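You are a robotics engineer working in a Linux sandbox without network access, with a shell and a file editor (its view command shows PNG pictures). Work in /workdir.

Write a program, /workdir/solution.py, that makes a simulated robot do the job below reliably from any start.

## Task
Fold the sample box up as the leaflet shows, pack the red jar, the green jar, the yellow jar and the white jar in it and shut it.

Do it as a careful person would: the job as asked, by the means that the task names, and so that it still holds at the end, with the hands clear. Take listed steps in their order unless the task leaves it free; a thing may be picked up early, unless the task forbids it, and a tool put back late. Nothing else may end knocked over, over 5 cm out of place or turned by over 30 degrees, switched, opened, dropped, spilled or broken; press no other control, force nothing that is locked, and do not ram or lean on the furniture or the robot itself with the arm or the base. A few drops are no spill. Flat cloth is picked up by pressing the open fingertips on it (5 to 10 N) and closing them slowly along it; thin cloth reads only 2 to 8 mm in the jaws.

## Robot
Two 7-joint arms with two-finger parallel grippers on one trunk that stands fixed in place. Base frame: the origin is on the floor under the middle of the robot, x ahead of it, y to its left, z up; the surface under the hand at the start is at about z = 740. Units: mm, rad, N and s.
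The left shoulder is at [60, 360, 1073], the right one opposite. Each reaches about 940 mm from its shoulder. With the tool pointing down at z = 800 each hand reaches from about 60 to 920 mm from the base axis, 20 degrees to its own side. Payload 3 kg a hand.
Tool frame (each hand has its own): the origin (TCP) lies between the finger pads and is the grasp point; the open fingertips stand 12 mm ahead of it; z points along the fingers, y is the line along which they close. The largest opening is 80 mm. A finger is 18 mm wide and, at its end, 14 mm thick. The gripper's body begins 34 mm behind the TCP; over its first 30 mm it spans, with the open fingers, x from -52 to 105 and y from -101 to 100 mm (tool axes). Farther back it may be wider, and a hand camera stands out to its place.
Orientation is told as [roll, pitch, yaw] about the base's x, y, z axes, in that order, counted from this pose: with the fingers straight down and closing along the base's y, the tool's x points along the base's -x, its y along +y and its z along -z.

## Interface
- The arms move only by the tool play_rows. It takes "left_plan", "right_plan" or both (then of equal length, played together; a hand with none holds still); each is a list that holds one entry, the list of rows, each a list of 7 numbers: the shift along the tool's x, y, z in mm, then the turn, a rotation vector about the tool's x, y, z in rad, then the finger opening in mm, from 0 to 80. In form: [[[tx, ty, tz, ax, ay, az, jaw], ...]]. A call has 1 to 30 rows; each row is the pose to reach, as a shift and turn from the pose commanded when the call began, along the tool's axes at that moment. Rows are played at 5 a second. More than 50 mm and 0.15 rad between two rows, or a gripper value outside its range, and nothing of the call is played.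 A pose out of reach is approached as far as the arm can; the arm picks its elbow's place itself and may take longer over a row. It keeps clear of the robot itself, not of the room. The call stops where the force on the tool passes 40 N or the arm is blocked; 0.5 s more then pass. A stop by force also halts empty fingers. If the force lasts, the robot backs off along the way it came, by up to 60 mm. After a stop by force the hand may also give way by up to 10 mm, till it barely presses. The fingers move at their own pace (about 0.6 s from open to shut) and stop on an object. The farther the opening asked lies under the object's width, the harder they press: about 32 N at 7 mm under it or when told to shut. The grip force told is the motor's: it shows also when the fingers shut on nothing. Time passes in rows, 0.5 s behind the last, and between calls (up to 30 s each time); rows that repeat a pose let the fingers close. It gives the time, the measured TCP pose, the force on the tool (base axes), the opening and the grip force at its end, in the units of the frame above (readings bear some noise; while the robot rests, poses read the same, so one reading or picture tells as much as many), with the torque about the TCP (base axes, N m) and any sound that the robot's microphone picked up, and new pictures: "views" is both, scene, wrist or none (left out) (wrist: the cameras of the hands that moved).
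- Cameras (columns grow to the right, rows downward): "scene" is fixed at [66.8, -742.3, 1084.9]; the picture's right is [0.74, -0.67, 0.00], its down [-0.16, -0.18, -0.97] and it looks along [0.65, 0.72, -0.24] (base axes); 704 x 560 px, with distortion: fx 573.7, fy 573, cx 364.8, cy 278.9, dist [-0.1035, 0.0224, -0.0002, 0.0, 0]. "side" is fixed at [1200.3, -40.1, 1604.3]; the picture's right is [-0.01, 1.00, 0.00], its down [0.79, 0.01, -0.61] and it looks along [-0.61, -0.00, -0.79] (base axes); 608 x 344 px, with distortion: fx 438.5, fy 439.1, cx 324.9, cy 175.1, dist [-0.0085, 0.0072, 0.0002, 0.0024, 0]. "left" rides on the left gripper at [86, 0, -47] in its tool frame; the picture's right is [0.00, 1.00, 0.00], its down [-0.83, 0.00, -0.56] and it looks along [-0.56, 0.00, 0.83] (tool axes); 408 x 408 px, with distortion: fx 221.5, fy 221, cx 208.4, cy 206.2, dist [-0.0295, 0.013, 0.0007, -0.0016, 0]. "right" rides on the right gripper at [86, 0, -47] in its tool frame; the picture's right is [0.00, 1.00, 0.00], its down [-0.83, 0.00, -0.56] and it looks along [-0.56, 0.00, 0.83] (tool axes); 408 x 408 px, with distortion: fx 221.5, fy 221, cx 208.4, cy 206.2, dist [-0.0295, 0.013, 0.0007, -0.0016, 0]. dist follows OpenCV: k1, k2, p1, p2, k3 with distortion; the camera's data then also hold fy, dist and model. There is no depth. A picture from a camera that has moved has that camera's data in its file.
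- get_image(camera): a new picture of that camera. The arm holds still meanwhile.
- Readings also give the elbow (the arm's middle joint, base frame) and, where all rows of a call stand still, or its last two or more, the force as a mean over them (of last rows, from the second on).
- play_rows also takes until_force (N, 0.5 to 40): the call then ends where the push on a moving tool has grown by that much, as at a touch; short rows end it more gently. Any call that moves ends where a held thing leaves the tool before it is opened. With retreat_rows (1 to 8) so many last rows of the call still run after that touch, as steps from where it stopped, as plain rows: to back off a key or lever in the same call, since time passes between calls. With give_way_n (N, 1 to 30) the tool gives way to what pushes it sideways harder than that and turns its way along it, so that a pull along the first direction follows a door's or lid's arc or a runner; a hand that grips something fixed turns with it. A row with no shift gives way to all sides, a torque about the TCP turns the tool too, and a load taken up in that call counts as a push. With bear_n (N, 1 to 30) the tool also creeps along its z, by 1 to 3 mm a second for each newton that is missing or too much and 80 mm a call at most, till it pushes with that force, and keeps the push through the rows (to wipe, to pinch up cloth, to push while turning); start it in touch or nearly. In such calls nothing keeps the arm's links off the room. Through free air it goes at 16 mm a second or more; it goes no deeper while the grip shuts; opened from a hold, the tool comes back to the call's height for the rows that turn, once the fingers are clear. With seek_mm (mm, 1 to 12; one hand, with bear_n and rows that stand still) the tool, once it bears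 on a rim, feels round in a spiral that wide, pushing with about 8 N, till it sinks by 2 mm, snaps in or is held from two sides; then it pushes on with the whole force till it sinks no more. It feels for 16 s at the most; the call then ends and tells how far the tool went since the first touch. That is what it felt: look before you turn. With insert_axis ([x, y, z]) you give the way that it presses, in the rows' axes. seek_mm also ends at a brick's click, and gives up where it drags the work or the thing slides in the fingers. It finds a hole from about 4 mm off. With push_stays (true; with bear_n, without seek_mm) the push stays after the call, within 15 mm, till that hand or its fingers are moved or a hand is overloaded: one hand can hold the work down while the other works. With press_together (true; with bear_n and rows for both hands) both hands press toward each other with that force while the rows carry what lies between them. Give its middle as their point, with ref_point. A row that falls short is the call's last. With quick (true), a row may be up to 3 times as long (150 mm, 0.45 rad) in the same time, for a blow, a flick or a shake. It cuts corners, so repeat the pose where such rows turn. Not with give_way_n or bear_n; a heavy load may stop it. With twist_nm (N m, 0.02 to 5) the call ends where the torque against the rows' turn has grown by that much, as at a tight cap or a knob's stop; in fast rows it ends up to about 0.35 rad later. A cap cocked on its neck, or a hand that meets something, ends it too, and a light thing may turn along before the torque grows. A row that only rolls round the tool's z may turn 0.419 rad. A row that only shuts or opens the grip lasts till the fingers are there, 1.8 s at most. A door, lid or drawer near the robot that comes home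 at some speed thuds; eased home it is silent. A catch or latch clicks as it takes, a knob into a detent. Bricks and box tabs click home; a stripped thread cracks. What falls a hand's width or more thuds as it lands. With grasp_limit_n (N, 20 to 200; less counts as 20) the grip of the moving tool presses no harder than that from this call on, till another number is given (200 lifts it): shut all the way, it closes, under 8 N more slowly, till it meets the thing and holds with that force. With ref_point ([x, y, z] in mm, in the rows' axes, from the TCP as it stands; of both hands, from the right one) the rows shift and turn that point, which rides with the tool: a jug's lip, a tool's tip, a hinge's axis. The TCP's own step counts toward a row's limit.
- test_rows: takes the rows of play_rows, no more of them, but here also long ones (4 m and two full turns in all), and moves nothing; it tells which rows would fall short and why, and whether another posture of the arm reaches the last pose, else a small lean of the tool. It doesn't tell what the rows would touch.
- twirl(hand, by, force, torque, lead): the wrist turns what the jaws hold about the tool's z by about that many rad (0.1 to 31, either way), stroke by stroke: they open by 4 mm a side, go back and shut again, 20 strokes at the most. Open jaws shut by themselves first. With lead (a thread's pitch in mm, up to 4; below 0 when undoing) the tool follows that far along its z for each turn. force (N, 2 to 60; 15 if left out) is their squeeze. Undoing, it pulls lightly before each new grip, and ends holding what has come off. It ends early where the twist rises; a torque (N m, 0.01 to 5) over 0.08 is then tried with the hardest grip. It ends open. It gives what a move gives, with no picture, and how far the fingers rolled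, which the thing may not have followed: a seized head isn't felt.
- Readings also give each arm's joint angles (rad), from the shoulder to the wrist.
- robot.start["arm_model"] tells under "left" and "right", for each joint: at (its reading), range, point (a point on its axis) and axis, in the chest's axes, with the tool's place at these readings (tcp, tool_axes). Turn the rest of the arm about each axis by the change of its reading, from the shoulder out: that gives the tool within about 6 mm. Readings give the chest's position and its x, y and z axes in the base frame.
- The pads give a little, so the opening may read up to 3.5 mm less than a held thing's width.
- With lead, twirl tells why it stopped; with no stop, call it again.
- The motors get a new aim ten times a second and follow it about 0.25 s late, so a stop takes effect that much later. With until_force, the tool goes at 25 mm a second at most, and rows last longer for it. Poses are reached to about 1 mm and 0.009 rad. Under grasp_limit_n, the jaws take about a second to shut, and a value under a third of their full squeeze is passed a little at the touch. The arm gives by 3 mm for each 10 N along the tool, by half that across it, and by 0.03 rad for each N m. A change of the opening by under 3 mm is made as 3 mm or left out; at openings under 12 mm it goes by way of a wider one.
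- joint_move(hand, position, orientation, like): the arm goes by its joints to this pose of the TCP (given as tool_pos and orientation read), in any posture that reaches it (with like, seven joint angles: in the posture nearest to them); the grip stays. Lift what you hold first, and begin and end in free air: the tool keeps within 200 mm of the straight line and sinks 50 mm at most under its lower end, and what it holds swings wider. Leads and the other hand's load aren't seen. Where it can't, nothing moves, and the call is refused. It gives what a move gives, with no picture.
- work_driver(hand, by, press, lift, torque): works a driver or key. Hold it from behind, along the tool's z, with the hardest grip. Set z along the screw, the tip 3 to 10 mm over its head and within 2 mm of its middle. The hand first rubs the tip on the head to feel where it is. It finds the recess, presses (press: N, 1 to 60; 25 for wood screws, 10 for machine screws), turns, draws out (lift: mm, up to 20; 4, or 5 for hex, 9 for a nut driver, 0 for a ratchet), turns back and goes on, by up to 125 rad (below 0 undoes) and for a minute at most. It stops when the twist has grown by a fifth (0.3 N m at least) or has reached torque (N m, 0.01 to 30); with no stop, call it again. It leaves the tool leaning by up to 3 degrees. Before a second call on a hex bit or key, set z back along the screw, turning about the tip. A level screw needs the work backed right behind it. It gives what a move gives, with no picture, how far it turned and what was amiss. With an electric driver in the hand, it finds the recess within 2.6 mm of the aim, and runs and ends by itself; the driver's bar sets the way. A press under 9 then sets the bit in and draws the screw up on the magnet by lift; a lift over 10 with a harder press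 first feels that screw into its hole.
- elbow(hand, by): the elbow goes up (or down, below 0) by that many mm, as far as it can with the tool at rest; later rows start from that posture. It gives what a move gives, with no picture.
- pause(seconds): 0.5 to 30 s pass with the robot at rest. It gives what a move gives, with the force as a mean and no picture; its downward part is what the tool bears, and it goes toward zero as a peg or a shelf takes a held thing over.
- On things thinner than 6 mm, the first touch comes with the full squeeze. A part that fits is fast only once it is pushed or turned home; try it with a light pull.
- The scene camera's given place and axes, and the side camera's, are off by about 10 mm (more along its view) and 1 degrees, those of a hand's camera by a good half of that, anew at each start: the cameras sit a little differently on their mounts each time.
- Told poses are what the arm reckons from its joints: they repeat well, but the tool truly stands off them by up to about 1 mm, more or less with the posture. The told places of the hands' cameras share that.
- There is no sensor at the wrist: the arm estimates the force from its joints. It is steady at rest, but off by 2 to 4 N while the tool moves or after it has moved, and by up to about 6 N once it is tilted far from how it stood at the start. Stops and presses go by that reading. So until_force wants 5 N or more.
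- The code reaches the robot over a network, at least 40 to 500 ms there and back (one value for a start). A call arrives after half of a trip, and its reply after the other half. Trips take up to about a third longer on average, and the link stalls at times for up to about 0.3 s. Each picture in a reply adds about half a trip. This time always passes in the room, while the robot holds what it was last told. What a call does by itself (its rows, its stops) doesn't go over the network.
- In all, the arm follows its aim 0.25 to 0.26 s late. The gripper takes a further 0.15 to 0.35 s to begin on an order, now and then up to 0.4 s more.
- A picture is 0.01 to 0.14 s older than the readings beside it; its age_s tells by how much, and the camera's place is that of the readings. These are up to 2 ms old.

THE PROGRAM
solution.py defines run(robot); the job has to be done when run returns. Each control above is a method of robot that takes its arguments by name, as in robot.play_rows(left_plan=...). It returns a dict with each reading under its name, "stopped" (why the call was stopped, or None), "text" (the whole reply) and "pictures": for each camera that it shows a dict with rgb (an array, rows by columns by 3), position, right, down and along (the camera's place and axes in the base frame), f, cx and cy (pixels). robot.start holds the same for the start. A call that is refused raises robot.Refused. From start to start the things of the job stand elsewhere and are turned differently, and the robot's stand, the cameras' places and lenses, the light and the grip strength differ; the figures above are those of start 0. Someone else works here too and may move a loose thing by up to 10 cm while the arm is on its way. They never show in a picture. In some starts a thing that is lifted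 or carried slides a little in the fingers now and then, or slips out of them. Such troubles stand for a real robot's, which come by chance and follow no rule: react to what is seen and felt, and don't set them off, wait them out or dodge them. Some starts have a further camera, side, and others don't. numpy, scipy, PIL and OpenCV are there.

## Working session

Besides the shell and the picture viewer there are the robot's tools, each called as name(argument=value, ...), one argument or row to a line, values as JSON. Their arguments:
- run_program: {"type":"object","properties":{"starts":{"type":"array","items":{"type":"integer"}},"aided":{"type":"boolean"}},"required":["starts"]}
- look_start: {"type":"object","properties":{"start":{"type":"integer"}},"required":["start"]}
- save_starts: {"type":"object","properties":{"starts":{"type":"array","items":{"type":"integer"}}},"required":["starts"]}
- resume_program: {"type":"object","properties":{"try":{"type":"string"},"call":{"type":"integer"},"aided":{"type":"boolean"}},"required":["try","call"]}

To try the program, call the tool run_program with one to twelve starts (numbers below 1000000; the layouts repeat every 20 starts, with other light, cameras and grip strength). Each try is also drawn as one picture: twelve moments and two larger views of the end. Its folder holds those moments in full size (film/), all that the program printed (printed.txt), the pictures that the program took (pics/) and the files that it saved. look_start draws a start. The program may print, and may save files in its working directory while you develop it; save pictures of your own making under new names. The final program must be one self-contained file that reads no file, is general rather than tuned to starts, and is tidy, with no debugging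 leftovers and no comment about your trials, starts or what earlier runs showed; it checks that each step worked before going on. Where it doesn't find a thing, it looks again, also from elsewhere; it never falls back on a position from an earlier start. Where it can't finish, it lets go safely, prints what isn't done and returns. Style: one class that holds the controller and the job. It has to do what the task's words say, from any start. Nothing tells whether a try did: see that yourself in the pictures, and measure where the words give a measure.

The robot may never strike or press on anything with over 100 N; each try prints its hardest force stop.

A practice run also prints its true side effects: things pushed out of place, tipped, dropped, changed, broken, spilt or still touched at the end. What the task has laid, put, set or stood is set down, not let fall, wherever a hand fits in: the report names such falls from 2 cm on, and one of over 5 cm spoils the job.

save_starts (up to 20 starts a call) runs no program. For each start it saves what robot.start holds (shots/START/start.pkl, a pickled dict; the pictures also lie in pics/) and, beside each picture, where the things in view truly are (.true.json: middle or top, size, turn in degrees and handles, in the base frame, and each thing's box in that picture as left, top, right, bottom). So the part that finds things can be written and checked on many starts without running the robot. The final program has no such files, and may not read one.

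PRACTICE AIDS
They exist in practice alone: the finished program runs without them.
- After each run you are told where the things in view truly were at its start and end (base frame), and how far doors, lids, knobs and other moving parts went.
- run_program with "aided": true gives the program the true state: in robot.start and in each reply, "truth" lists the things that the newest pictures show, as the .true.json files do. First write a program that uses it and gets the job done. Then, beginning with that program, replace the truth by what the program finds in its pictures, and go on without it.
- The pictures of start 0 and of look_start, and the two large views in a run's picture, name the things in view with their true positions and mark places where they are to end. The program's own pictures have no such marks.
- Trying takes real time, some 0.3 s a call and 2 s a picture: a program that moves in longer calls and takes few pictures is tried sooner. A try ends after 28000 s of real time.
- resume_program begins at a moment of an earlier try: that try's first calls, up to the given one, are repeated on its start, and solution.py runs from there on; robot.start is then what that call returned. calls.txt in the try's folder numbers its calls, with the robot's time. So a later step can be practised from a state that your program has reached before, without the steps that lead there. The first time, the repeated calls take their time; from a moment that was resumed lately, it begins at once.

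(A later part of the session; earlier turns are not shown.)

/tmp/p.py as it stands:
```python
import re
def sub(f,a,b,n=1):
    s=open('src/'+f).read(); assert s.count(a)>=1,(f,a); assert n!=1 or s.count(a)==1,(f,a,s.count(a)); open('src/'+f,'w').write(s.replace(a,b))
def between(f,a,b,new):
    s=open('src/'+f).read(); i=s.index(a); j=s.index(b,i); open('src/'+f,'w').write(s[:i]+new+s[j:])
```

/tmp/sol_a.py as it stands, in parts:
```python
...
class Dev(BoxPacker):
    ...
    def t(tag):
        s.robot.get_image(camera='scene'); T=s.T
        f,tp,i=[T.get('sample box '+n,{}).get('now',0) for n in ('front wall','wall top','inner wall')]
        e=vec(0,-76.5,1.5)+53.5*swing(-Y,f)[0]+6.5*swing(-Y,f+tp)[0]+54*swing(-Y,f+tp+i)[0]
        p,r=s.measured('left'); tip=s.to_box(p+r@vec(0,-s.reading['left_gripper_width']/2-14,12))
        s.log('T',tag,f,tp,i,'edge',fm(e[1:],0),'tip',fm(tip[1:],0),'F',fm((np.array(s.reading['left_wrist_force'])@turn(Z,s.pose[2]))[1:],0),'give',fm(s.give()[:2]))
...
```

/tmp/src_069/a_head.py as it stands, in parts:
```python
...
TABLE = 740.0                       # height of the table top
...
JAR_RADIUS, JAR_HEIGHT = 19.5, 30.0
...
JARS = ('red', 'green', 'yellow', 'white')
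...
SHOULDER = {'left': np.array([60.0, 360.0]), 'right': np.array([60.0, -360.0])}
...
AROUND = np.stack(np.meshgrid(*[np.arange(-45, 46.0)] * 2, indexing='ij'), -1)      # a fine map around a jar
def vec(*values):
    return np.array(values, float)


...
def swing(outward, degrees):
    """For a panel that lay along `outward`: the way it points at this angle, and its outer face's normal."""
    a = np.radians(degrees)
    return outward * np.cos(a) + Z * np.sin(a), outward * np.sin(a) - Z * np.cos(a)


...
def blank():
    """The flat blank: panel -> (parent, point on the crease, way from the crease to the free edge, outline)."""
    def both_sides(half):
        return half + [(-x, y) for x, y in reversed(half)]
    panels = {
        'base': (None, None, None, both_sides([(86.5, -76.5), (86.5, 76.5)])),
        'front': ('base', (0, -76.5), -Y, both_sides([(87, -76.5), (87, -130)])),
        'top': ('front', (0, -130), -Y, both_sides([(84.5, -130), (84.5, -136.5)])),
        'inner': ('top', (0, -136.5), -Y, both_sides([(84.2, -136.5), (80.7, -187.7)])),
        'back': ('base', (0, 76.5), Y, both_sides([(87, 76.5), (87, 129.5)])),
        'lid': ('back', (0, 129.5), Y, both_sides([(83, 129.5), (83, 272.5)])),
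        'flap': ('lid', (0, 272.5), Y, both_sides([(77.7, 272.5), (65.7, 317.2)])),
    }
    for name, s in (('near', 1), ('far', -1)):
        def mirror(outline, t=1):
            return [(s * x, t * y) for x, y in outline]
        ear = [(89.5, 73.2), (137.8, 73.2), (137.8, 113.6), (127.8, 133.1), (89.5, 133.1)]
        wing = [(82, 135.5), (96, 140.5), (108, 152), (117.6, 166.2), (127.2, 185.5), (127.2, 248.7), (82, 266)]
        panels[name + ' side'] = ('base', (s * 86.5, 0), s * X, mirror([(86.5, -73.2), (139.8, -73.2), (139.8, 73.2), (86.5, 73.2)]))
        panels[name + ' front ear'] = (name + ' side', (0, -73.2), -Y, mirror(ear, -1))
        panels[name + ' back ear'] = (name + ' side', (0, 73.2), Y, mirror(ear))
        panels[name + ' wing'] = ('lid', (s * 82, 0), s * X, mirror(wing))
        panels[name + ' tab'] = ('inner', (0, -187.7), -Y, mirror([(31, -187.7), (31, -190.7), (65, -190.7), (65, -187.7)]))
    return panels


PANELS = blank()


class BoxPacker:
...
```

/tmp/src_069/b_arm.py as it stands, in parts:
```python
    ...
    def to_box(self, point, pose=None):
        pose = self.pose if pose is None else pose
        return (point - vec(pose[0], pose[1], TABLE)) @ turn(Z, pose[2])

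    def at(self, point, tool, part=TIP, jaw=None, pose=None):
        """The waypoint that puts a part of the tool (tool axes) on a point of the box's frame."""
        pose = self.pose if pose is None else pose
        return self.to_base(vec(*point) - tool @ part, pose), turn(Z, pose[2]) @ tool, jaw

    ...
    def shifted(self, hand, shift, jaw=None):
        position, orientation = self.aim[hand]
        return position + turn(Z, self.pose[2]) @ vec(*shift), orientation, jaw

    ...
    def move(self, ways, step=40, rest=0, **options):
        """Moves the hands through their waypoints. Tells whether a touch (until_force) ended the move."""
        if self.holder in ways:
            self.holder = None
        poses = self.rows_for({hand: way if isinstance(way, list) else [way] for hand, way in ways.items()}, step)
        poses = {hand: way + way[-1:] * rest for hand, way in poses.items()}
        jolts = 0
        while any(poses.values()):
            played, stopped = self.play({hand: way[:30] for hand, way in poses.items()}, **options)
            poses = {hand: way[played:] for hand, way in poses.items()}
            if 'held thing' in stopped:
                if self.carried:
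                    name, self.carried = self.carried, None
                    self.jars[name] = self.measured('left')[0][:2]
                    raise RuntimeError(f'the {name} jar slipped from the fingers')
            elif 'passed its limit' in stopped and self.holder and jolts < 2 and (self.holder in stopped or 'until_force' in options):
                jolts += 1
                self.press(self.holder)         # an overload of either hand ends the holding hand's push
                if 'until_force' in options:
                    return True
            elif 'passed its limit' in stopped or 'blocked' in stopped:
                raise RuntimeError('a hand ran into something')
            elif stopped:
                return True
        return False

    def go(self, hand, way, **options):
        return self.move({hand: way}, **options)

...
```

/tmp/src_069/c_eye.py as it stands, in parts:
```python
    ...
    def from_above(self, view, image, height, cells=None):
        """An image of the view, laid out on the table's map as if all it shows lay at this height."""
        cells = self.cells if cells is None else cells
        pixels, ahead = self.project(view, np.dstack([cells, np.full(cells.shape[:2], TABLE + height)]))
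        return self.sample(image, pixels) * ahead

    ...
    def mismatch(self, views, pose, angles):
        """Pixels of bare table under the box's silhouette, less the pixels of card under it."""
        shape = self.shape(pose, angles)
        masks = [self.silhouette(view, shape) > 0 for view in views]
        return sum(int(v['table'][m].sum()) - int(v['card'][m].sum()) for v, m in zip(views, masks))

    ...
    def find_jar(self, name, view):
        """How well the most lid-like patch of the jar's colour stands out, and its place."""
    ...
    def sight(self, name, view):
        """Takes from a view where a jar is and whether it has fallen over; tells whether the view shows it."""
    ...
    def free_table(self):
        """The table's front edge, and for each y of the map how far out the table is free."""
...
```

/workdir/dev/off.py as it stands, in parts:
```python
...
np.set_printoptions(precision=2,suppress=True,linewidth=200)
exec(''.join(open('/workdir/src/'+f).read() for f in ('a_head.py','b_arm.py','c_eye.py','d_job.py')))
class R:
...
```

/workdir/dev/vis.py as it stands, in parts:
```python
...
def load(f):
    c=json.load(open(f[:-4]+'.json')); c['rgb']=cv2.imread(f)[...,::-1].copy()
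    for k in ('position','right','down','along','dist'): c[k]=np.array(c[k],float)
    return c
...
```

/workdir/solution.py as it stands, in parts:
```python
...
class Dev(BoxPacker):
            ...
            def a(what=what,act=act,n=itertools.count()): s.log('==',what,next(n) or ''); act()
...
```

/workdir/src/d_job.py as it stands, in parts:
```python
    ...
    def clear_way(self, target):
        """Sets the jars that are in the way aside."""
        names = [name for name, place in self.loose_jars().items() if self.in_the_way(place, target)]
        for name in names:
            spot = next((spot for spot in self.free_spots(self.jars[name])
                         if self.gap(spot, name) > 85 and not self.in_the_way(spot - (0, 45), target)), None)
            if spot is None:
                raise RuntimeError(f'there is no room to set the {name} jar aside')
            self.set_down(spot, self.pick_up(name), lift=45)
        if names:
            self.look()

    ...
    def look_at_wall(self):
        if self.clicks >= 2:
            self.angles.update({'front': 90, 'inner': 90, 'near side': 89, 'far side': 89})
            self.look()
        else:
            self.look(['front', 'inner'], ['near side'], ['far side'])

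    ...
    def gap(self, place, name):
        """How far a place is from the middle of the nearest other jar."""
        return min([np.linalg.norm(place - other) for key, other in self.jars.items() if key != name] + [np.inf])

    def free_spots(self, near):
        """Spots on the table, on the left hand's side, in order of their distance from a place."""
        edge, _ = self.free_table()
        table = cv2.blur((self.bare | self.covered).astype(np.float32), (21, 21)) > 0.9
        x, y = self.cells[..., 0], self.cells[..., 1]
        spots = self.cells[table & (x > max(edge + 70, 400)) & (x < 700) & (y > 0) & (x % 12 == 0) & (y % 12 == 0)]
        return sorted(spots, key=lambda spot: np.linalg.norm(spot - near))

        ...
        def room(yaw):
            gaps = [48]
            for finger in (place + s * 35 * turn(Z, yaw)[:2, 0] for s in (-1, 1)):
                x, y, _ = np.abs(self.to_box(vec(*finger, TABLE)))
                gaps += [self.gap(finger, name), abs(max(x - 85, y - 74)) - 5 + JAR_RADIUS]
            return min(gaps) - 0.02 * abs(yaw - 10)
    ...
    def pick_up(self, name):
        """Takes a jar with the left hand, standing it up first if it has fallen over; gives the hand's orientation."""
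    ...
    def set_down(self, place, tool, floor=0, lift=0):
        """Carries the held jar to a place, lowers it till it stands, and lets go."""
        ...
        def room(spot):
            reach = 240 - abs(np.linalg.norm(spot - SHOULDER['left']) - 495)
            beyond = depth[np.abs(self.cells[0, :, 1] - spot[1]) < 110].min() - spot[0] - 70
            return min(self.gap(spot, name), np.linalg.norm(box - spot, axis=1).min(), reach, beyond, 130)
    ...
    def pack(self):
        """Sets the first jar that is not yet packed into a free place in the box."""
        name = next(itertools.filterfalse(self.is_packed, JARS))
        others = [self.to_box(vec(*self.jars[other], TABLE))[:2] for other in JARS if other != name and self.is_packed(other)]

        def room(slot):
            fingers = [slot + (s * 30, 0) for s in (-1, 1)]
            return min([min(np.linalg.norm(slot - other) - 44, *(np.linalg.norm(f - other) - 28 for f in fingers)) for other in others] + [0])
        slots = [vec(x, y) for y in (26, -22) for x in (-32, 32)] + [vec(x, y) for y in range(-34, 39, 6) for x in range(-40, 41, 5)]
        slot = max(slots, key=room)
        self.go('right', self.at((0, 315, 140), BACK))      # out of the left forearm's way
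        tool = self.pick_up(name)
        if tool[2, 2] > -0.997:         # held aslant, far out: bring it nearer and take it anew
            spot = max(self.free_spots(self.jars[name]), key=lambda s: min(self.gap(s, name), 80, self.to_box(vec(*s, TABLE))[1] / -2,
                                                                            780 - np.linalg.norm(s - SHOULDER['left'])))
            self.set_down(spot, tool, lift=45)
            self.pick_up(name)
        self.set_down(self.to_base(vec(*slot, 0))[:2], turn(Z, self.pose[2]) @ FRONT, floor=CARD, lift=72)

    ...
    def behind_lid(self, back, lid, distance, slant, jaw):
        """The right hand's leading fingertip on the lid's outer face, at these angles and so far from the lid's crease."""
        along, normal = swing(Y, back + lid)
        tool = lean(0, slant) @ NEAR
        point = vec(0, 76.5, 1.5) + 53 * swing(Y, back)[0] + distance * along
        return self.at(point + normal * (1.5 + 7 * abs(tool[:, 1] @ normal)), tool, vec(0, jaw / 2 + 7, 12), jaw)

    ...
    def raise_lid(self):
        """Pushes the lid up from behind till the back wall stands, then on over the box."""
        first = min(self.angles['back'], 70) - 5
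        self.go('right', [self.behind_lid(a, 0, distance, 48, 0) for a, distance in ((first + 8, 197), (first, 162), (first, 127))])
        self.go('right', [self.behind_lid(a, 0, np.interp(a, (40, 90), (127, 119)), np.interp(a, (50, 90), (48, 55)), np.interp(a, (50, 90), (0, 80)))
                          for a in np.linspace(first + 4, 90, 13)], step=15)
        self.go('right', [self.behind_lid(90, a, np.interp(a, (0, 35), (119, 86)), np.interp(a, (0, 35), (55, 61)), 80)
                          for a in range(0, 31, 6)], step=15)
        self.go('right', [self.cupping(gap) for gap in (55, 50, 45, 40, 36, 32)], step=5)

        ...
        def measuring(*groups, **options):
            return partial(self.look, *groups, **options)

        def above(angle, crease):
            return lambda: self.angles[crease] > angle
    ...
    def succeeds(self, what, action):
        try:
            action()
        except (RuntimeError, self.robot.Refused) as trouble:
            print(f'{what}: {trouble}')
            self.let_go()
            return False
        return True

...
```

```bash
cd /workdir && sed -n '1,22p' runs/075_start57/log.txt | cut -c1-200; sed -n '58,92p' runs/075_start57/trace.txt | cut -c1-170; python3 - <<'E'
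import pickle,glob
for f in sorted(glob.glob('runs/075_start57/state_*.pkl'))[:7]:
    s=pickle.load(open(f,'rb')); print(f,{k:v.round() for k,v in s['jars'].items()})
E
```

```text
[0 0s] == find the blank 
[13 19s] survey q0.93 (560,-90,154)
[13 19s]   mount (-4.2,-1.9,-0.9,-0.7,-0.7,0.6) (4.9,-3.8,14.3,0.1,-0.1,-0.2) edge 404.0 depth (784,728,916,916,852,856,860,864,864,868)
[13 19s]   jars r(568,169) g(522,234) y(724,217) w(615,330)
[13 19s] == lift the near side 
[13 19s]   slide (520,-96,180)
[24 42s] look q0.91 (530,-98,174)
[24 42s]   slide (520,-98,180)
[35 61s] look q0.94 (522,-98,179)
[64 120s] look q0.96 (526,-100,178) ns=30
[64 120s] == lift the far side 
[66 125s]   there white 136 False 0.00  
[67 125s]   TEXT play<rise<look_down<<genexpr> ['left hand : row 3 (row 3: the arm would meet the other arm; short by 21.0 mm and 0.0 rad)']
[70 133s]   there white 283 True 0.98  
[72 138s]   there white 135 True 0.99  
[77 150s]   set white (480,156)
[88 174s] look q0.95 (526,-100,178)
[88 174s]   slide (520,-205,180)
[99 195s] look q0.96 (523,-200,180)
[128 258s] look q0.91 (522,-201,180) fs=34
[128 258s] == stand the far side up 
[145 296s] look q0.90 (521,-202,179) fs=79
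58 113.8 play_rows play<bend<crease L(143.7,-49.3,26.0)F(6,-1,3)w0q0.4 R(-0.9,59.5,17.2)F(-3,1,22)w80q0.4  
59 115.2 play_rows play<bend<crease L(147.7,-49.8,69.3)F(1,-2,-2)w0q0.5 R(-0.9,59.5,17.2)F(-3,1,21)w80q0.4  
60 117.1 play_rows play<rise<perch<look L(146.9,-49.7,150.8)F(0,-2,-2)w0q0.7 R(3.3,59.8,142.3)F(1,0,1)w80q0.4  
61 119.2 play_rows play<perch<look<look L(-0.1,-130.3,152.5)F(-1,0,-1)w80q0.5 R(0.0,244.6,152.0)F(1,0,0)w80q0.2  
62 120.4 elbow perch<look<look<succeeds<achieve L(0.3,-130.0,152.7)F(-1,0,-1)w80q0.5 R(-0.0,244.4,152.0)F(1,0,0)w80q0.2  
63 None get_image photos<perch<look<look<succeeds   
64 None get_image photos<perch<look<look<succeeds   
65 125.2 play_rows play<hover<come_over L(147.9,93.2,135.4)F(-1,-1,-1)w60q0.4 R(-4.4,244.0,152.0)F(1,0,-0)w80q0.2  
66 None get_image photos<hover<come_over<pick_up<clear_way   
67 128.4 play_rows play<rise<look_down<<genexpr> L(147.2,93.2,171.1)F(1,-1,-1)w60q-0.3 R(-4.5,243.7,197.9)F(1,1,0)w80q0.2  
68 129.5 play_rows play<rise<look_down<<genexpr> L(147.8,92.1,211.7)F(-1,1,-2)w60q-0.3 R(-4.6,244.2,211.3)F(1,1,-1)w80q0.2  
69 133.2 play_rows play<look_down<<genexpr><come_over L(-44.3,-332.3,242.6)F(-1,1,-3)w78q-0.6 R(-4.7,243.5,211.9)F(1,0,0)w80q0.2  
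70 None get_image photos<look_down<<genexpr><come_over<pick_up   
71 137.9 play_rows play<hover<come_over L(-70.1,-434.0,134.8)F(-0,-0,-1)w59q-0.5 R(-4.5,243.7,211.9)F(1,0,1)w80q0.2  
72 None get_image photos<hover<come_over<pick_up<clear_way   
73 140.6 play_rows play<hover<pick_up L(-70.3,-435.6,57.5)F(-1,-1,-1)w59q-0.4 R(-4.5,243.7,211.9)F(2,1,1)w80q0.2  
74 None get_image photos<hover<pick_up<clear_way<make_room   
75 142.5 play_rows play<grasp<pick_up L(-70.2,-435.6,49.6)F(-0,-1,-1)w59q-0.4 R(-4.6,243.6,211.9)F(2,1,1)w80q0.2  
76 147.8 play_rows play<touch<grasp L(-70.8,-435.2,23.8)F(0,-1,-1)w59q-0.3 R(-4.5,243.6,211.9)F(2,1,1)w80q0.2  
77 150.1 play_rows play<grip<grasp L(-70.8,-435.2,23.8)F(0,-2,-1)w38q-0.3 R(-4.6,243.6,211.9)F(2,1,1)w80q0.2  
78 153.3 play_rows play<set_down<set_down L(57.0,-253.9,68.5)F(-2,-2,-2)w38q-0.3 R(-4.7,243.6,211.8)F(1,1,0)w80q0.2  
79 160.2 play_rows play<touch<set_down L(56.5,-253.3,33.7)F(-2,-1,-1)w38q-0.3 R(-4.6,243.6,211.9)F(1,1,1)w80q0.2  
80 163.6 play_rows play<touch<set_down L(56.6,-253.1,24.0)F(-1,-0,-2)w38q-0.3 R(-4.6,243.6,211.9)F(1,1,1)w80q0.2 stopped in row 11 (left hand): the force on the tool chan
81 165.3 play_rows play<touch<set_down L(56.7,-253.1,24.0)F(-1,-0,-2)w38q-0.3 R(-4.6,243.6,211.9)F(1,1,1)w80q0.2 stopped in row 3 (left hand): the force on the tool chang
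82 166.5 play_rows play<set_down<set_down L(56.7,-253.2,24.7)F(-0,-0,-3)w38q-0.3 R(-4.6,243.6,211.9)F(1,1,1)w80q0.2  
83 168.6 play_rows play<grip<set_down L(56.7,-253.2,24.7)F(-1,-0,-2)w47q-0.3 R(-4.6,243.6,211.9)F(1,1,1)w80q0.2  
84 170.3 play_rows play<set_down<set_down L(57.8,-253.6,114.3)F(-1,-1,-1)w47q-0.4 R(-4.6,243.7,211.8)F(1,2,0)w80q0.2  
85 171.6 play_rows play<rise<perch<look L(57.5,-254.1,151.4)F(0,-1,-2)w47q-0.5 R(-4.7,243.7,211.8)F(1,2,0)w80q0.2  
86 173.6 play_rows play<perch<look<look L(0.1,-130.2,151.9)F(-1,-1,-1)w80q-0.4 R(0.1,243.8,152.0)F(2,1,-0)w80q0.2  
87 None get_image photos<perch<look<look<clear_way   
88 None get_image photos<perch<look<look<clear_way   
89 177.6 play_rows play<slide<slide<make_room L(-0.2,-157.4,76.1)F(-1,-0,0)w0q-0.2 R(0.4,151.2,75.8)F(1,-1,1)w0q0.2  
90 None get_image photos<check_unmoved<slide<slide<make_room   
91 None get_image photos<check_unmoved<slide<slide<make_room   
92 181.6 play_rows play<slide<slide<make_room L(0.7,-157.1,19.4)F(-0,-1,-1)w0q-0.1 R(0.7,151.0,19.3)F(0,0,-0)w0q0.2  
runs/075_start57/state_013.pkl {'red': array([568., 169.]), 'green': array([522., 234.]), 'yellow': array([724., 217.]), 'white': array([615., 330.])}
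runs/075_start57/state_024.pkl {'red': array([568., 169.]), 'green': array([522., 234.]), 'yellow': array([724., 217.]), 'white': array([615., 330.])}
runs/075_start57/state_035.pkl {'red': array([568., 169.]), 'green': array([522., 234.]), 'yellow': array([724., 217.]), 'white': array([615., 330.])}
runs/075_start57/state_064.pkl {'red': array([568., 169.]), 'green': array([522., 234.]), 'yellow': array([724., 217.]), 'white': array([ 374., -186.])}
runs/075_start57/state_088.pkl {'red': array([568., 169.]), 'green': array([522., 236.]), 'yellow': array([724., 217.]), 'white': array([480., 156.])}
runs/075_start57/state_099.pkl {'red': array([568., 169.]), 'green': array([522., 236.]), 'yellow': array([724., 217.]), 'white': array([480., 156.])}
runs/075_start57/state_128.pkl {'red': array([568., 169.]), 'green': array([522., 236.]), 'yellow': array([724., 217.]), 'white': array([480., 156.])}
```

```bash
cd /workdir && python3 - <<'E'
import sys; sys.path.insert(0,'/tmp')
from p import *
between('c_eye.py',"        for name in JARS:\n            match, place = max((self.find_jar","    def sight(self",'''        edge, _ = self.free_table()
        for name in JARS:
            match, place = max((self.find_jar(name, view) for view in views), key=lambda found: found[0])
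            clear = match > (0.7 if name == 'white' else 0.55)      # the floor and the leaflet are white, too
            if clear and place[0] > edge and np.linalg.norm(place - self.jars.get(name, place)) < 130:
                self.jars[name] = place
                self.covered |= np.linalg.norm(self.cells - place, axis=2) < 45

''')
E
sed -n '/def map_table/,/def free_table/p' src/c_eye.py; dev/G 074 30; dev/G 075 30
```

```text
    def map_table(self, views):
        """Notes where these views show bare table and where they show jars."""
        for view in views:
            close = np.linalg.norm(self.cells - view['origin'][:2], axis=2) < 2 * (view['origin'][2] - TABLE)
            self.bare |= close & (self.from_above(view, view['table'], 0) > 0.6)
        edge, _ = self.free_table()
        for name in JARS:
            match, place = max((self.find_jar(name, view) for view in views), key=lambda found: found[0])
            clear = match > (0.7 if name == 'white' else 0.55)      # the floor and the leaflet are white, too
            if clear and place[0] > edge and np.linalg.norm(place - self.jars.get(name, place)) < 130:
                self.jars[name] = place
                self.covered |= np.linalg.norm(self.cells - place, axis=2) < 45

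    def sight(self, name, view):
        """Takes from a view where a jar is and whether it has fallen over; tells whether the view shows it."""
        self.map_table([view])
        (match, place), axis = self.find_jar(name, view), Z
        if match < 0.78:
            match, place, axis = self.read_jar(name, view)
        self.jars.pop(name, None)
        if match > 0.5:
            self.jars[name], self.axis[name] = place, axis
        return name in self.jars

    def free_table(self):
074_start51 roll front wall over ears 9(8,8)@221 q0.1/0.9; fold flap 26(8,8)@336 q0.4/0.2
074_start52 roll front wall over ears 11(8,8)@277 q0.1/0.5; fold flap 28(8,8)@416 q0.4/0.0
074_start53 roll front wall over ears 8(8,8)@254 q0.1/0.9; fold near wing 28(5,5)@331 q0.4/0.4; fold flap 29(8,8)@362 q0.4/-0.1
074_start54 roll front wall over ears 6(8,8)@224 q0.1/0.5; fold flap 28(8,8)@329 q0.4/-0.0
074_start55 roll front wall over ears 9(8,8)@225 q0.1/0.5; fold far wing 30(6,5)@280 q0.4/0.4; fold flap 26(8,8)@330 q0.4/-0.0
074_start56 roll front wall over ears 9(8,8)@225 q0.2/0.6; fold flap 27(8,8)@320 q0.5/-0.0
075_start57 lift far side -8(6,5)@68 q-0.3/0.2; roll front wall over ears 9(8,8)@250 q-0.1/0.5; fold flap 27(8,8)@364 q0.4/0.0
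075_start58 roll front wall over ears 8(8,8)@246 q0.1/0.7; fold flap 27(8,8)@368 q0.4/0.1
075_start59 roll front wall over ears 9(8,8)@245 q0.1/0.3; fold flap 28(8,8)@374 q0.4/-0.1
075_start60 roll front wall over ears 7(8,8)@219 q0.1/0.8; fold flap 28(8,8)@327 q0.4/0.1
075_start61 roll front wall over ears 10(8,8)@218 q0.1/0.6; fold flap 24(8,8)@341 q0.4/0.1
075_start62 roll front wall over ears 10(8,8)@287 q0.3/0.1; fold flap 29(8,8)@416 q0.5/-0.0
```

```bash
cd /workdir && sed -n '217,224p' runs/074_start51/trace.txt | cut -c1-170; cat dev/G; dev/G 064 12 | cut -c1-150
```

```text
217 395.9 play_rows play<push_front<push_front L(-1.4,-67.7,73.9)F(3,-3,3)w64q0.1 R(85.8,48.4,43.3)F(1,4,-2)w3q0.9  
218 397.4 play_rows play<close_wall<raise_front L(-0.9,-66.6,67.5)F(3,1,6)w61q0.1 R(85.9,47.7,43.5)F(1,3,-2)w3q0.9  
219 398.8 play_rows play<close_wall<raise_front L(-0.9,-66.7,64.2)F(5,-1,10)w61q0.1 R(85.6,47.8,43.5)F(-1,3,-2)w3q0.9  
220 400.4 play_rows play<close_wall<raise_front L(-1.3,-61.9,56.2)F(2,-1,5)w52q0.1 R(85.9,47.5,43.5)F(1,3,-1)w3q0.9  
221 401.9 play_rows play<close_wall<raise_front L(-0.4,-58.3,48.5)F(0,1,2)w42q0.1 R(86.3,47.0,43.5)F(2,1,-1)w3q0.9  
222 403.3 play_rows play<close_wall<raise_front L(-0.9,-58.3,43.4)F(1,2,2)w39q0.1 R(86.2,47.0,43.5)F(1,1,-0)w3q0.9  
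223 404.6 play_rows play<close_wall<raise_front L(-0.7,-60.4,38.1)F(1,3,3)w37q0.1 R(86.3,46.7,43.4)F(1,-0,-0)w3q0.9  
224 406.0 play_rows play<close_wall<raise_front L(-0.7,-62.2,32.6)F(1,1,3)w33q0.1 R(86.3,46.8,43.4)F(1,0,-0)w3q0.9  
#!/usr/bin/env python3
# G run [limit]: smallest arm-arm gaps by step
import sys,os,re,glob; sys.path.insert(0,'/workdir/dev')
from arm import *
lim=float(sys.argv[2]) if len(sys.argv)>2 else 60
for d in sorted(glob.glob(f'/workdir/runs/{sys.argv[1]}_*')):
    steps=[(int(m.group(1)),m.group(2)) for l in open(d+'/log.txt') if (m:=re.match(r'\[(\d+) \d+s\] == (.*?)\s*$',l))]
    best={}
    for r in np.loadtxt(d+'/joints.txt'):
        g=gap(panda('left',r[1:8]),panda('right',r[8:15])); st=[n for c,n in steps if c<r[0]][-1]
        if g[0]<best.get(st,(lim,))[0]: best[st]=(g[0],g[1],g[2],int(r[0]),r[3],r[10])
    print(d.split('/')[-1],'; '.join('%s %.0f(%d,%d)@%d q%.1f/%.1f'%(k.replace('the ',''),*v) for k,v in best.items()))
064_start45 roll front wall over ears 9(8,8)@254 q0.1/0.5
064_start46 roll front wall over ears 6(8,8)@217 q0.1/0.3; roll front wall over ears 1 8(8,8)@270 q0.1/0.3; roll front wall over ears 2 8(8,8)@323 q0.
064_start47 roll front wall over ears 9(8,8)@305 q0.1/0.9
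064_start48 roll front wall over ears 5(8,8)@250 q0.1/0.6
064_start49 roll front wall over ears 8(8,8)@255 q-0.0/0.6
064_start50 roll front wall over ears 6(8,8)@246 q0.1/0.9
```

```bash
cd /workdir && dev/mk final && wc solution.py && awk 'length>130{print FILENAME": "FNR": "length}' solution.py; python3 -m pyflakes solution.py 2>&1 | head; python3 - <<'E'
import ast,re,collections
s=open('solution.py').read(); t=ast.parse(s)
names=[n.name for n in ast.walk(t) if isinstance(n,ast.FunctionDef)]
for n in names:
    if len(re.findall(r'\b'+n+r'\b',s))<2: print('unused',n)
for n in t.body:
    if isinstance(n,ast.Assign):
        for x in ast.walk(n.targets[0]):
            if isinstance(x,ast.Name) and len(re.findall(r'\b'+x.id+r'\b',s))<2: print('unused const',x.id)
# unused args / locals
for f in ast.walk(t):
    if isinstance(f,ast.FunctionDef):
        loads={x.id for x in ast.walk(f) if isinstance(x,ast.Name) and isinstance(x.ctx,ast.Load)}
        st={x.id for x in ast.walk(f) if isinstance(x,ast.Name) and isinstance(x.ctx,ast.Store)}|{a.arg for a in f.args.args}
        u=st-loads-{'_','self'}
        if u: print(f.name,'unused',u)
attrs=collections.Counter(re.findall(r'self\.(\w+)',s)); print([a for a,c in attrs.items() if c==1 and a not in names])
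E
grep -n -i "start \|trial\|run \|earlier\|debug" solution.py | head -20
```

```text
 1372  9409 76908 solution.py
solution.py: 81: 133
solution.py: 212: 134
solution.py: 279: 138
solution.py: 481: 135
solution.py: 586: 137
solution.py: 630: 135
solution.py: 1192: 142
solution.py: 1193: 133
solution.py: 1198: 134
solution.py: 1220: 133
solution.py: 1251: 132
solution.py: 1252: 150
solution.py: 1264: 133
solution.py: 1265: 135
solution.py: 1333: 133
solution.py: 1337: 134
python3.13: No module named pyflakes
unused __init__
[]
442:        start = pixels[face.astype(int), 0, number]
457:        found = ((start * normal).sum(axis=1) + place)[good]
507:        trials = itertools.product(np.arange(0, 111, 5 * len(creases)), repeat=len(creases))
508:        best = min(itertools.chain([expected], trials), key=lambda trial: (
509:            self.mismatch(views, self.pose, {**self.angles, **dict(zip(creases, trial))})
510:            + 4 * np.abs(np.subtract(trial, expected)).sum()))
821:        outward, start = PANELS[name][2], self.angles[name]
823:        self.farther[name] += 5 * (start > 48)      # it has been bent before and has sprung back too far
835:        outside[2] = floor if start < 24 else outside[2] - 2
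839:        if start < 24 and self.touch(hand, self.at(outside - 15 * outward, tool, foot)):
841:        first = 15 if start < 24 else start - 3
906:        start = min(self.angles['near side'], 89)
1260:        start = vec(self.angles['back'], self.angles['lid'])
1262:        end, start = vec(back, 130 - back), start - 8
1264:        self.go('right', [self.behind_lid(*start + f * (end - start), 100 - 12 * f, 50, 80) for f in np.linspace(0, 1, 10)], step=10)
```

```bash
cd /workdir && for d in runs/0{55,56,61,64,74,75}_*; do echo -n "${d#runs/}: "; grep "play<set_down<set_down" $d/trace.txt | grep -o "L([^)]*)F([^)]*)w[0-9]*" | awk -F'[(,)]' '$4<45{printf "%s ", $4}'; echo; done; grep -B3 -A12 "slipped" runs/056_start42/log.txt | cut -c1-150; sed -n '440,443p' runs/056_start42/trace.txt | cut -c1-250; for r in 049_start17 054_start19 054_start25; do grep -h -B1 "slipped" runs/$r/log.txt | cut -c1-170; done
```

```text
055_start31: 27.4 29.1 27.6 27.4 
055_start32: 27.3 27.3 27.0 27.6 
055_start33: 23.6 24.4 27.6 27.5 27.4 28.2 
055_start34: 26.0 25.6 25.7 25.6 
055_start35: 23.6 29.5 27.4 28.0 28.1 
055_start36: 26.5 27.4 27.7 29.0 
056_start37: 28.3 28.1 26.2 26.2 
056_start38: 24.4 26.7 27.7 26.8 26.1 
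056_start39: 27.0 27.2 26.9 26.4 
056_start40: 27.8 27.3 28.0 27.3 
056_start41: 28.1 27.4 27.6 26.9 
056_start42: 25.7 25.3 27.9 28.3 
056_start43: 26.7 26.9 27.1 26.9 
056_start44: 26.0 25.4 26.1 26.3 
061_start41: 25.7 25.6 26.0 25.3 
061_start42: 27.5 27.0 27.6 28.6 
061_start43: 25.9 25.1 25.2 24.6 
061_start44: 25.9 26.1 25.7 25.5 
064_start45: 27.9 28.3 27.7 27.9 
064_start46: 
064_start47: 25.3 25.0 24.2 26.3 26.4 26.9 26.1 
064_start48: 27.8 27.7 27.7 27.7 
064_start49: 27.6 27.8 27.1 28.4 
064_start50: 27.2 28.6 26.3 26.8 
074_start51: 27.9 28.2 27.0 28.4 
074_start52: 29.5 29.0 28.4 27.4 
074_start53: 26.7 24.1 27.4 27.3 27.3 26.8 
074_start54: 25.0 26.0 25.7 25.3 
074_start55: 25.1 27.6 27.3 26.5 26.4 
074_start56: 27.3 27.3 28.0 29.4 
075_start57: 24.7 26.6 27.5 27.5 28.7 
075_start58: 25.3 26.8 26.3 26.2 26.2 
075_start59: 26.5 26.3 26.1 26.3 
075_start60: 26.7 26.8 26.5 27.0 
075_start61: 26.5 26.2 26.5 26.7 
075_start62: 25.9 26.1 26.0 25.4 
[436 878s]   there yellow 134 True 0.97  
[441 889s]   set yellow (514,-32)
[442 889s]   stop play<set_down<set_down stopped in row 4 (left hand): the held thing left the tool; the commanded pose is now the measured o
[442 890s]   TROUBLE the yellow jar slipped from the fingers
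[449 898s] look q0.92 (482,-54,180)
[451 901s]   there red 202 True 0.92  
[451 901s]   there green 202 True 0.96  
[451 901s] == pack the yellow jar 1
[453 905s]   there yellow 135 True 0.98  
[455 907s]   there yellow 135 True 0.97  
[460 918s]   set yellow (514,-32)
[472 945s] look q0.93 (482,-54,180)
[474 948s]   there red 203 True 0.94  
[474 948s]   there green 203 True 0.96  
[474 948s]   there yellow 203 True 0.97  
[474 948s] == pack the white jar 
441 888.6 play_rows play<grip<grasp L(-17.7,-264.1,22.6)F(-1,1,2)w38q0.2 R(-0.2,245.0,151.8)F(-1,-1,-1)w80q-0.0  
442 890.0 play_rows play<set_down<set_down L(-18.4,-244.1,94.6)F(0,0,-0)w8q0.4 R(-0.3,244.8,151.6)F(1,-0,-0)w80q-0.0 stopped in row 4 (left hand): the held thing left the tool; the commanded pose is now the  
443 892.0 play_rows play<let_go<let_go L(-18.1,-244.7,149.1)F(-1,2,-1)w0q0.4 R(-0.3,245.0,151.7)F(-0,0,-0)w80q-0.0  
444 893.9 play_rows play<let_go<let_go L(-18.1,-244.5,149.1)F(-1,2,-1)w0q0.4 R(-0.0,244.9,206.7)F(-0,3,-2)w80q-0.0  
[367 715s]   stop play<set_down<set_down stopped in row 5 (left hand): the held thing left the tool; the commanded pose is now the measured o
[367 716s]   TROUBLE the green jar slipped from the fingers
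[332 695s]   stop play<set_down<set_down stopped in row 6 (left hand): the held thing left the tool; the commanded pose is now the measured o
[332 697s]   TROUBLE the green jar slipped from the fingers
[470 920s]   stop play<set_down<set_down stopped in row 5 (left hand): the held thing left the tool; the commanded pose is now the measured o
[470 921s]   TROUBLE the white jar slipped from the fingers
```

```bash
cd /workdir && ls runs/056_start42 | grep -v state_ ; cat runs/056_start42/printed.txt; grep -n "TROUBLE\|==\|look" runs/056_start42/log.txt | tail -22 | cut -c1-150; for r in 049_start17 054_start19 054_start25; do echo $r; cat runs/$r/printed.txt; grep -h -A3 "stop play<set_down" runs/$r/log.txt | head -1 | cut -c1-100; n=$(grep -h "stop play<set_down" runs/$r/log.txt | head -1 | sed 's/\[\([0-9]*\).*/\1/'); sed -n "$((n-1)),$((n))p" runs/$r/trace.txt | cut -c1-140; done
```

```text
calls.txt
film
film.png
log.txt
pics
printed.txt
solution.py
trace.txt
lift the near side: a hand ran into something
while letting go: a hand ran into something
pack the yellow jar: the yellow jar slipped from the fingers
shut the lid: a hand ran into something
shut the lid: a hand ran into something
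shut the lid: a hand ran into something
shut the lid: a hand ran into something
Not done: shut the lid
53:[432 870s] look q0.87 (482,-54,180)
56:[434 873s] == pack the yellow jar 
60:[442 890s]   TROUBLE the yellow jar slipped from the fingers
61:[449 898s] look q0.92 (482,-54,180)
64:[451 901s] == pack the yellow jar 1
68:[472 945s] look q0.93 (482,-54,180)
72:[474 948s] == pack the white jar 
75:[494 998s] look q0.90 (482,-54,180)
80:[496 1001s] == shut the lid 
81:[534 1092s] look q0.61 (490,-26,180) bac=10 lid=78
82:[534 1092s] == shut the lid 1
85:[535 1096s]   TROUBLE a hand ran into something
86:[542 1105s] look q0.94 (488,-15,179) bac=1 lid=72
87:[542 1105s] == shut the lid 2
90:[543 1109s]   TROUBLE a hand ran into something
91:[549 1116s] look q0.94 (492,-11,179) bac=1 lid=72
92:[549 1116s] == shut the lid 3
95:[550 1120s]   TROUBLE a hand ran into something
96:[556 1127s] look q0.92 (495,-7,180) bac=1 lid=72
97:[556 1127s] == shut the lid 4
100:[557 1130s]   TROUBLE a hand ran into something
101:[563 1137s] look q0.92 (499,1,180) bac=1 lid=72
049_start17
pack the green jar: the green jar slipped from the fingers
pack the green jar: a jar is not to be seen
pack the green jar: a jar is not to be seen
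pack the green jar: a jar is not to be seen
pack the green jar: a jar is not to be seen
Not done: pack the green jar; pack the yellow jar; pack the white jar; shut the lid
[367 715s]   stop play<set_down<set_down stopped in row 5 (left hand): the held thing left the tool;
366 714.8 play_rows play<grip<pick_up L(-1.8,-332.4,24.3)F(-0,-1,2)w38q0.2 R(0.1,246.1,151.6)F(-0,1,0)w80q0.7  
367 716.3 play_rows play<set_down<set_down L(2.5,-293.3,96.3)F(-0,-2,2)w21q0.3 R(0.2,245.9,151.7)F(1,0,-1)w80q0.7 stopped in row 5 (left han
054_start19
pack the green jar: the green jar slipped from the fingers
The box is folded, packed and shut.
[332 695s]   stop play<set_down<set_down stopped in row 6 (left hand): the held thing left the tool;
331 694.6 play_rows play<grip<grasp L(-149.3,-223.6,22.9)F(-1,-3,1)w38q0.2 R(0.3,245.0,151.7)F(0,-0,1)w80q0.8  
332 696.7 play_rows play<set_down<set_down L(-109.3,-168.6,95.2)F(-0,-4,-1)w0q0.3 R(0.4,245.4,151.6)F(0,-0,0)w80q0.8 stopped in row 6 (left 
054_start25
pack the white jar: the white jar slipped from the fingers
The box is folded, packed and shut.
[470 920s]   stop play<set_down<set_down stopped in row 5 (left hand): the held thing left the tool;
469 919.8 play_rows play<grip<grasp L(81.5,-305.6,24.5)F(2,0,1)w38q0.1 R(-0.1,246.5,151.6)F(0,0,-1)w80q0.8  
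470 921.2 play_rows play<set_down<set_down L(77.1,-279.9,96.9)F(3,-1,0)w11q0.3 R(-0.0,245.9,151.6)F(2,0,-1)w80q0.8 stopped in row 5 (left ha
```

```bash
cd /workdir && awk 'length>128{print FNR": "$0}' solution.py
```

```text
81:         panels[name + ' side'] = ('base', (s * 86.5, 0), s * X, mirror([(86.5, -73.2), (139.8, -73.2), (139.8, 73.2), (86.5, 73.2)]))
212:             elif 'passed its limit' in stopped and self.holder and jolts < 2 and (self.holder in stopped or 'until_force' in options):
279:             ways = {hand: [self.shifted(hand, Z * min(up, 15)), self.shifted(hand, Z * up)] for hand, up in missing.items() if up > slack}
481:                               bounds=(prior - leeway, prior + leeway), loss='cauchy', f_scale=reach / 5, x_scale=spread, max_nfev=15).x
586:             colour, amber = (self.from_above(view, view[key], JAR_HEIGHT, middle + AROUND).astype(np.float32) for key in (name, 'amber'))
630:         blocked = (cv2.morphologyEx(bare | self.covered, cv2.MORPH_CLOSE, np.ones((9, 9), np.uint8)) == 0) & (xs[:, None] > edge + 220)
884:             return self.at(vec(sx * 88, sy * 73.2, height) + 38 * along + (1.5 - (corners @ normal).min()) * normal, tool, jaw=0)
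936:         """Pushes with the back of one finger just under each of these (edge, slope) of the inner wall, then on through `last`."""
968:             bend = min(max(2 * self.angles['inner'], np.interp(front, (13, 43, 50), (30, 58, 75)) * (front > first)), 130 - front)
1024:         self.angles.update({'front': 90, 'inner': 90, 'near side': 89, 'far side': 89, 'near front ear': 90, 'far front ear': 90})
1192:             return min([min(np.linalg.norm(slot - other) - 44, *(np.linalg.norm(f - other) - 28 for f in fingers)) for other in others] + [0])
1193:         slots = [vec(x, y) for y in (26, -22) for x in (-32, 32)] + [vec(x, y) for y in range(-34, 39, 6) for x in range(-40, 41, 5)]
1198:             spot = max(self.free_spots(self.jars[name]), key=lambda s: min(self.gap(s, name), 80, self.to_box(vec(*s, TABLE))[1] / -2,
1220:             point = vec(0, 76.5, 1.5) + sum(length * swing(Y, b)[0] for length, b in ((53, a), (143, a + bow), (22, a + bow + flap)))
1251:         self.go('right', [self.behind_lid(a, 0, distance, 48, 0) for a, distance in ((first + 8, 197), (first, 162), (first, 127))])
1252:         self.go('right', [self.behind_lid(a, 0, np.interp(a, (40, 90), (127, 119)), np.interp(a, (50, 90), (48, 55)), np.interp(a, (50, 90), (0, 80)))
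1264:         self.go('right', [self.behind_lid(*start + f * (end - start), 100 - 12 * f, 50, 80) for f in np.linspace(0, 1, 10)], step=10)
1265:         self.go('right', [self.cupping(90 - end[1] + f * (end[1] - 58), back + f * (90 - back)) for f in np.linspace(0, 1, 6)], step=5)
1333:             yield f'fold the {ear} in', partial(self.fold_ear, ear, sign, hand), partial(self.look_at_ear, ear, hand), above(70, ear)
1337:             yield f'fold the {side} wing', partial(self.fold_wing, side, sign), measuring([side + ' wing']), above(87, side + ' wing')
```

```bash
cd /workdir && cp -r src /tmp/src_075 && python3 - <<'E'
import sys; sys.path.insert(0,'/tmp')
from p import *
sub('a_head.py',"""        panels[name + ' side'] = ('base', (s * 86.5, 0), s * X, mirror([(86.5, -73.2), (139.8, -73.2), (139.8, 73.2), (86.5, 73.2)]))""","""        panels[name + ' side'] = ('base', (s * 86.5, 0), s * X, mirror(side))""")
sub('a_head.py',"""    for name, s in (('near', 1), ('far', -1)):
        def mirror(outline, t=1):
            return [(s * x, t * y) for x, y in outline]
        ear = [(89.5, 73.2), (137.8, 73.2), (137.8, 113.6), (127.8, 133.1), (89.5, 133.1)]
        wing = [(82, 135.5), (96, 140.5), (108, 152), (117.6, 166.2), (127.2, 185.5), (127.2, 248.7), (82, 266)]
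""","""    side = [(86.5, -73.2), (139.8, -73.2), (139.8, 73.2), (86.5, 73.2)]
    ear = [(89.5, 73.2), (137.8, 73.2), (137.8, 113.6), (127.8, 133.1), (89.5, 133.1)]
    wing = [(82, 135.5), (96, 140.5), (108, 152), (117.6, 166.2), (127.2, 185.5), (127.2, 248.7), (82, 266)]
    for name, s in (('near', 1), ('far', -1)):
        def mirror(outline, t=1):
            return [(s * x, t * y) for x, y in outline]
""")
sub('b_arm.py',"""            if 'held thing' in stopped:
""","""            overload = 'passed its limit' in stopped
            if 'held thing' in stopped:
""")
sub('b_arm.py',"elif 'passed its limit' in stopped and self.holder and","elif overload and self.holder and")
sub('b_arm.py',"elif 'passed its limit' in stopped or 'blocked'","elif overload or 'blocked'")
sub('b_arm.py',"""self.shifted(hand, Z * up)] for hand, up in missing.items() if up > slack}""","""self.shifted(hand, Z * up)]
                    for hand, up in missing.items() if up > slack}""")
sub('c_eye.py',"""bounds=(prior - leeway, prior + leeway), loss='cauchy', f_scale=reach / 5, x_scale=spread, max_nfev=15).x""","""bounds=(prior - leeway, prior + leeway), x_scale=spread,
                              loss='cauchy', f_scale=reach / 5, max_nfev=15).x""")
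sub('c_eye.py',"""            colour, amber = (self.from_above(view, view[key], JAR_HEIGHT, middle + AROUND).astype(np.float32) for key in (name, 'amber'))""","""            colour, amber = (self.from_above(view, view[key], JAR_HEIGHT, middle + AROUND).astype(np.float32)
                             for key in (name, 'amber'))""")
sub('c_eye.py',"""        blocked = (cv2.morphologyEx(bare | self.covered, cv2.MORPH_CLOSE, np.ones((9, 9), np.uint8)) == 0) & (xs[:, None] > edge + 220)""","""        known = cv2.morphologyEx(bare | self.covered, cv2.MORPH_CLOSE, np.ones((9, 9), np.uint8))
        blocked = (known == 0) & (xs[:, None] > edge + 220)""")
sub('c_eye.py',"""        trials = itertools.product(np.arange(0, 111, 5 * len(creases)), repeat=len(creases))
        best = min(itertools.chain([expected], trials), key=lambda trial: (
            self.mismatch(views, self.pose, {**self.angles, **dict(zip(creases, trial))})
            + 4 * np.abs(np.subtract(trial, expected)).sum()))""","""        guesses = itertools.product(np.arange(0, 111, 5 * len(creases)), repeat=len(creases))
        best = min(itertools.chain([expected], guesses), key=lambda guess: (
            self.mismatch(views, self.pose, {**self.angles, **dict(zip(creases, guess))})
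            + 4 * np.abs(np.subtract(guess, expected)).sum()))""")
sub('d_job.py',"""            return self.at(vec(sx * 88, sy * 73.2, height) + 38 * along + (1.5 - (corners @ normal).min()) * normal, tool, jaw=0)""","""            beside = 1.5 - (corners @ normal).min()
            return self.at(vec(sx * 88, sy * 73.2, height) + 38 * along + beside * normal, tool, jaw=0)""")
sub('d_job.py','''"""Pushes with the back of one finger just under each of these (edge, slope) of the inner wall, then on through `last`."""''','''"""Pushes with the back of one finger just under each (edge, slope) of the inner wall, then on through `last`."""''')
sub('d_job.py',"""            bend = min(max(2 * self.angles['inner'], np.interp(front, (13, 43, 50), (30, 58, 75)) * (front > first)), 130 - front)""","""            loaded = np.interp(front, (13, 43, 50), (30, 58, 75)) * (front > first)
            bend = min(max(2 * self.angles['inner'], loaded), 130 - front)""")
sub('d_job.py',"""        self.angles.update({'front': 90, 'inner': 90, 'near side': 89, 'far side': 89, 'near front ear': 90, 'far front ear': 90})""","""        self.angles.update(ROLLED)""")
sub('d_job.py',"""            self.angles.update({'front': 90, 'inner': 90, 'near side': 89, 'far side': 89})""","""            self.angles.update(ROLLED)""")
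sub('a_head.py',"PANELS = blank()\n","PANELS = blank()\nROLLED = {'front': 90, 'inner': 90, 'near side': 89, 'far side': 89, 'near front ear': 90, 'far front ear': 90}\n")
between('d_job.py',"        def room(slot):\n","        self.go('right', self.at((0, 315","""        def room(slot):
            gaps = [0]
            for other in others:
                gaps += [np.linalg.norm(slot - other) - 44, *(np.linalg.norm(slot + (x, 0) - other) - 28 for x in (-30, 30))]
            return min(gaps)

        def handy(spot):
            ahead = -self.to_box(vec(*spot, TABLE))[1]
            return min(self.gap(spot, name), 80, ahead / 2, 780 - np.linalg.norm(spot - SHOULDER['left']))
        slots = [vec(x, y) for y in (26, -22) for x in (-32, 32)]
        slot = max(slots + [vec(x, y) for y in range(-34, 39, 6) for x in range(-40, 41, 5)], key=room)
""")
between('d_job.py',"            spot = max(self.free_spots(self.jars[name]), key=lambda s:","            self.pick_up(name)\n","""            self.set_down(max(self.free_spots(self.jars[name]), key=handy), tool, lift=45)
""")
sub('d_job.py',"""            point = vec(0, 76.5, 1.5) + sum(length * swing(Y, b)[0] for length, b in ((53, a), (143, a + bow), (22, a + bow + flap)))""","""            panels = ((53, a), (143, a + bow), (22, a + bow + flap))
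            point = vec(0, 76.5, 1.5) + sum(length * swing(Y, slope)[0] for length, slope in panels)""")
between('d_job.py',"        self.go('right', [self.behind_lid(a, 0, distance, 48, 0)","        self.go('right', [self.behind_lid(90, a,","""        approach = ((first + 8, 197), (first, 162), (first, 127))
        self.go('right', [self.behind_lid(a, 0, distance, 48, 0) for a, distance in approach])
        self.go('right', [self.behind_lid(a, 0, np.interp(a, (40, 90), (127, 119)), np.interp(a, (50, 90), (48, 55)),
                                          np.interp(a, (50, 90), (0, 80))) for a in np.linspace(first + 4, 90, 13)], step=15)
""")
sub('d_job.py',"""100 - 12 * f, 50, 80) for f in np.linspace(0, 1, 10)], step=10)""","""100 - 12 * f, 50, 80)
                          for f in np.linspace(0, 1, 10)], step=10)""")
sub('d_job.py',"""back + f * (90 - back)) for f in np.linspace(0, 1, 6)], step=5)""","""back + f * (90 - back))
                          for f in np.linspace(0, 1, 6)], step=5)""")
sub('d_job.py',"""            yield f'fold the {ear} in', partial(self.fold_ear, ear, sign, hand), partial(self.look_at_ear, ear, hand), above(70, ear)""","""            yield (f'fold the {ear} in', partial(self.fold_ear, ear, sign, hand),
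                   partial(self.look_at_ear, ear, hand), above(70, ear))""")
sub('d_job.py',"""            yield f'fold the {side} wing', partial(self.fold_wing, side, sign), measuring([side + ' wing']), above(87, side + ' wing')""","""            yield (f'fold the {side} wing', partial(self.fold_wing, side, sign),
                   measuring([side + ' wing']), above(87, side + ' wing'))""")
sub('d_job.py',"""        try:
            action()
        except (RuntimeError, self.robot.Refused) as trouble:""","""        \"\"\"Whether an action runs to its end; if not, the hands let go. Pictures that show nothing usable end it, too.\"\"\"
        try:
            action()
        except (RuntimeError, ValueError, LookupError, cv2.error, self.robot.Refused) as trouble:""")
E
dev/mk final; awk 'length>128{print FNR": "$0}' solution.py; sed -n '/    def pack(self/,/def check_packed/p' solution.py; dev/mk
```

```text
    def pack(self):
        """Sets the first jar that is not yet packed into a free place in the box."""
        name = next(itertools.filterfalse(self.is_packed, JARS))
        others = [self.to_box(vec(*self.jars[other], TABLE))[:2] for other in JARS if other != name and self.is_packed(other)]

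        def room(slot):
            gaps = [0]
            for other in others:
                gaps += [np.linalg.norm(slot - other) - 44, *(np.linalg.norm(slot + (x, 0) - other) - 28 for x in (-30, 30))]
            return min(gaps)

        def handy(spot):
            ahead = -self.to_box(vec(*spot, TABLE))[1]
            return min(self.gap(spot, name), 80, ahead / 2, 780 - np.linalg.norm(spot - SHOULDER['left']))
        slots = [vec(x, y) for y in (26, -22) for x in (-32, 32)]
        slot = max(slots + [vec(x, y) for y in range(-34, 39, 6) for x in range(-40, 41, 5)], key=room)
        self.go('right', self.at((0, 315, 140), BACK))      # out of the left forearm's way
        tool = self.pick_up(name)
        if tool[2, 2] > -0.997:         # held aslant, far out: bring it nearer and take it anew
            self.set_down(max(self.free_spots(self.jars[name]), key=handy), tool, lift=45)
            self.pick_up(name)
        self.set_down(self.to_base(vec(*slot, 0))[:2], turn(Z, self.pose[2]) @ FRONT, floor=CARD, lift=72)

    def check_packed(self):
```

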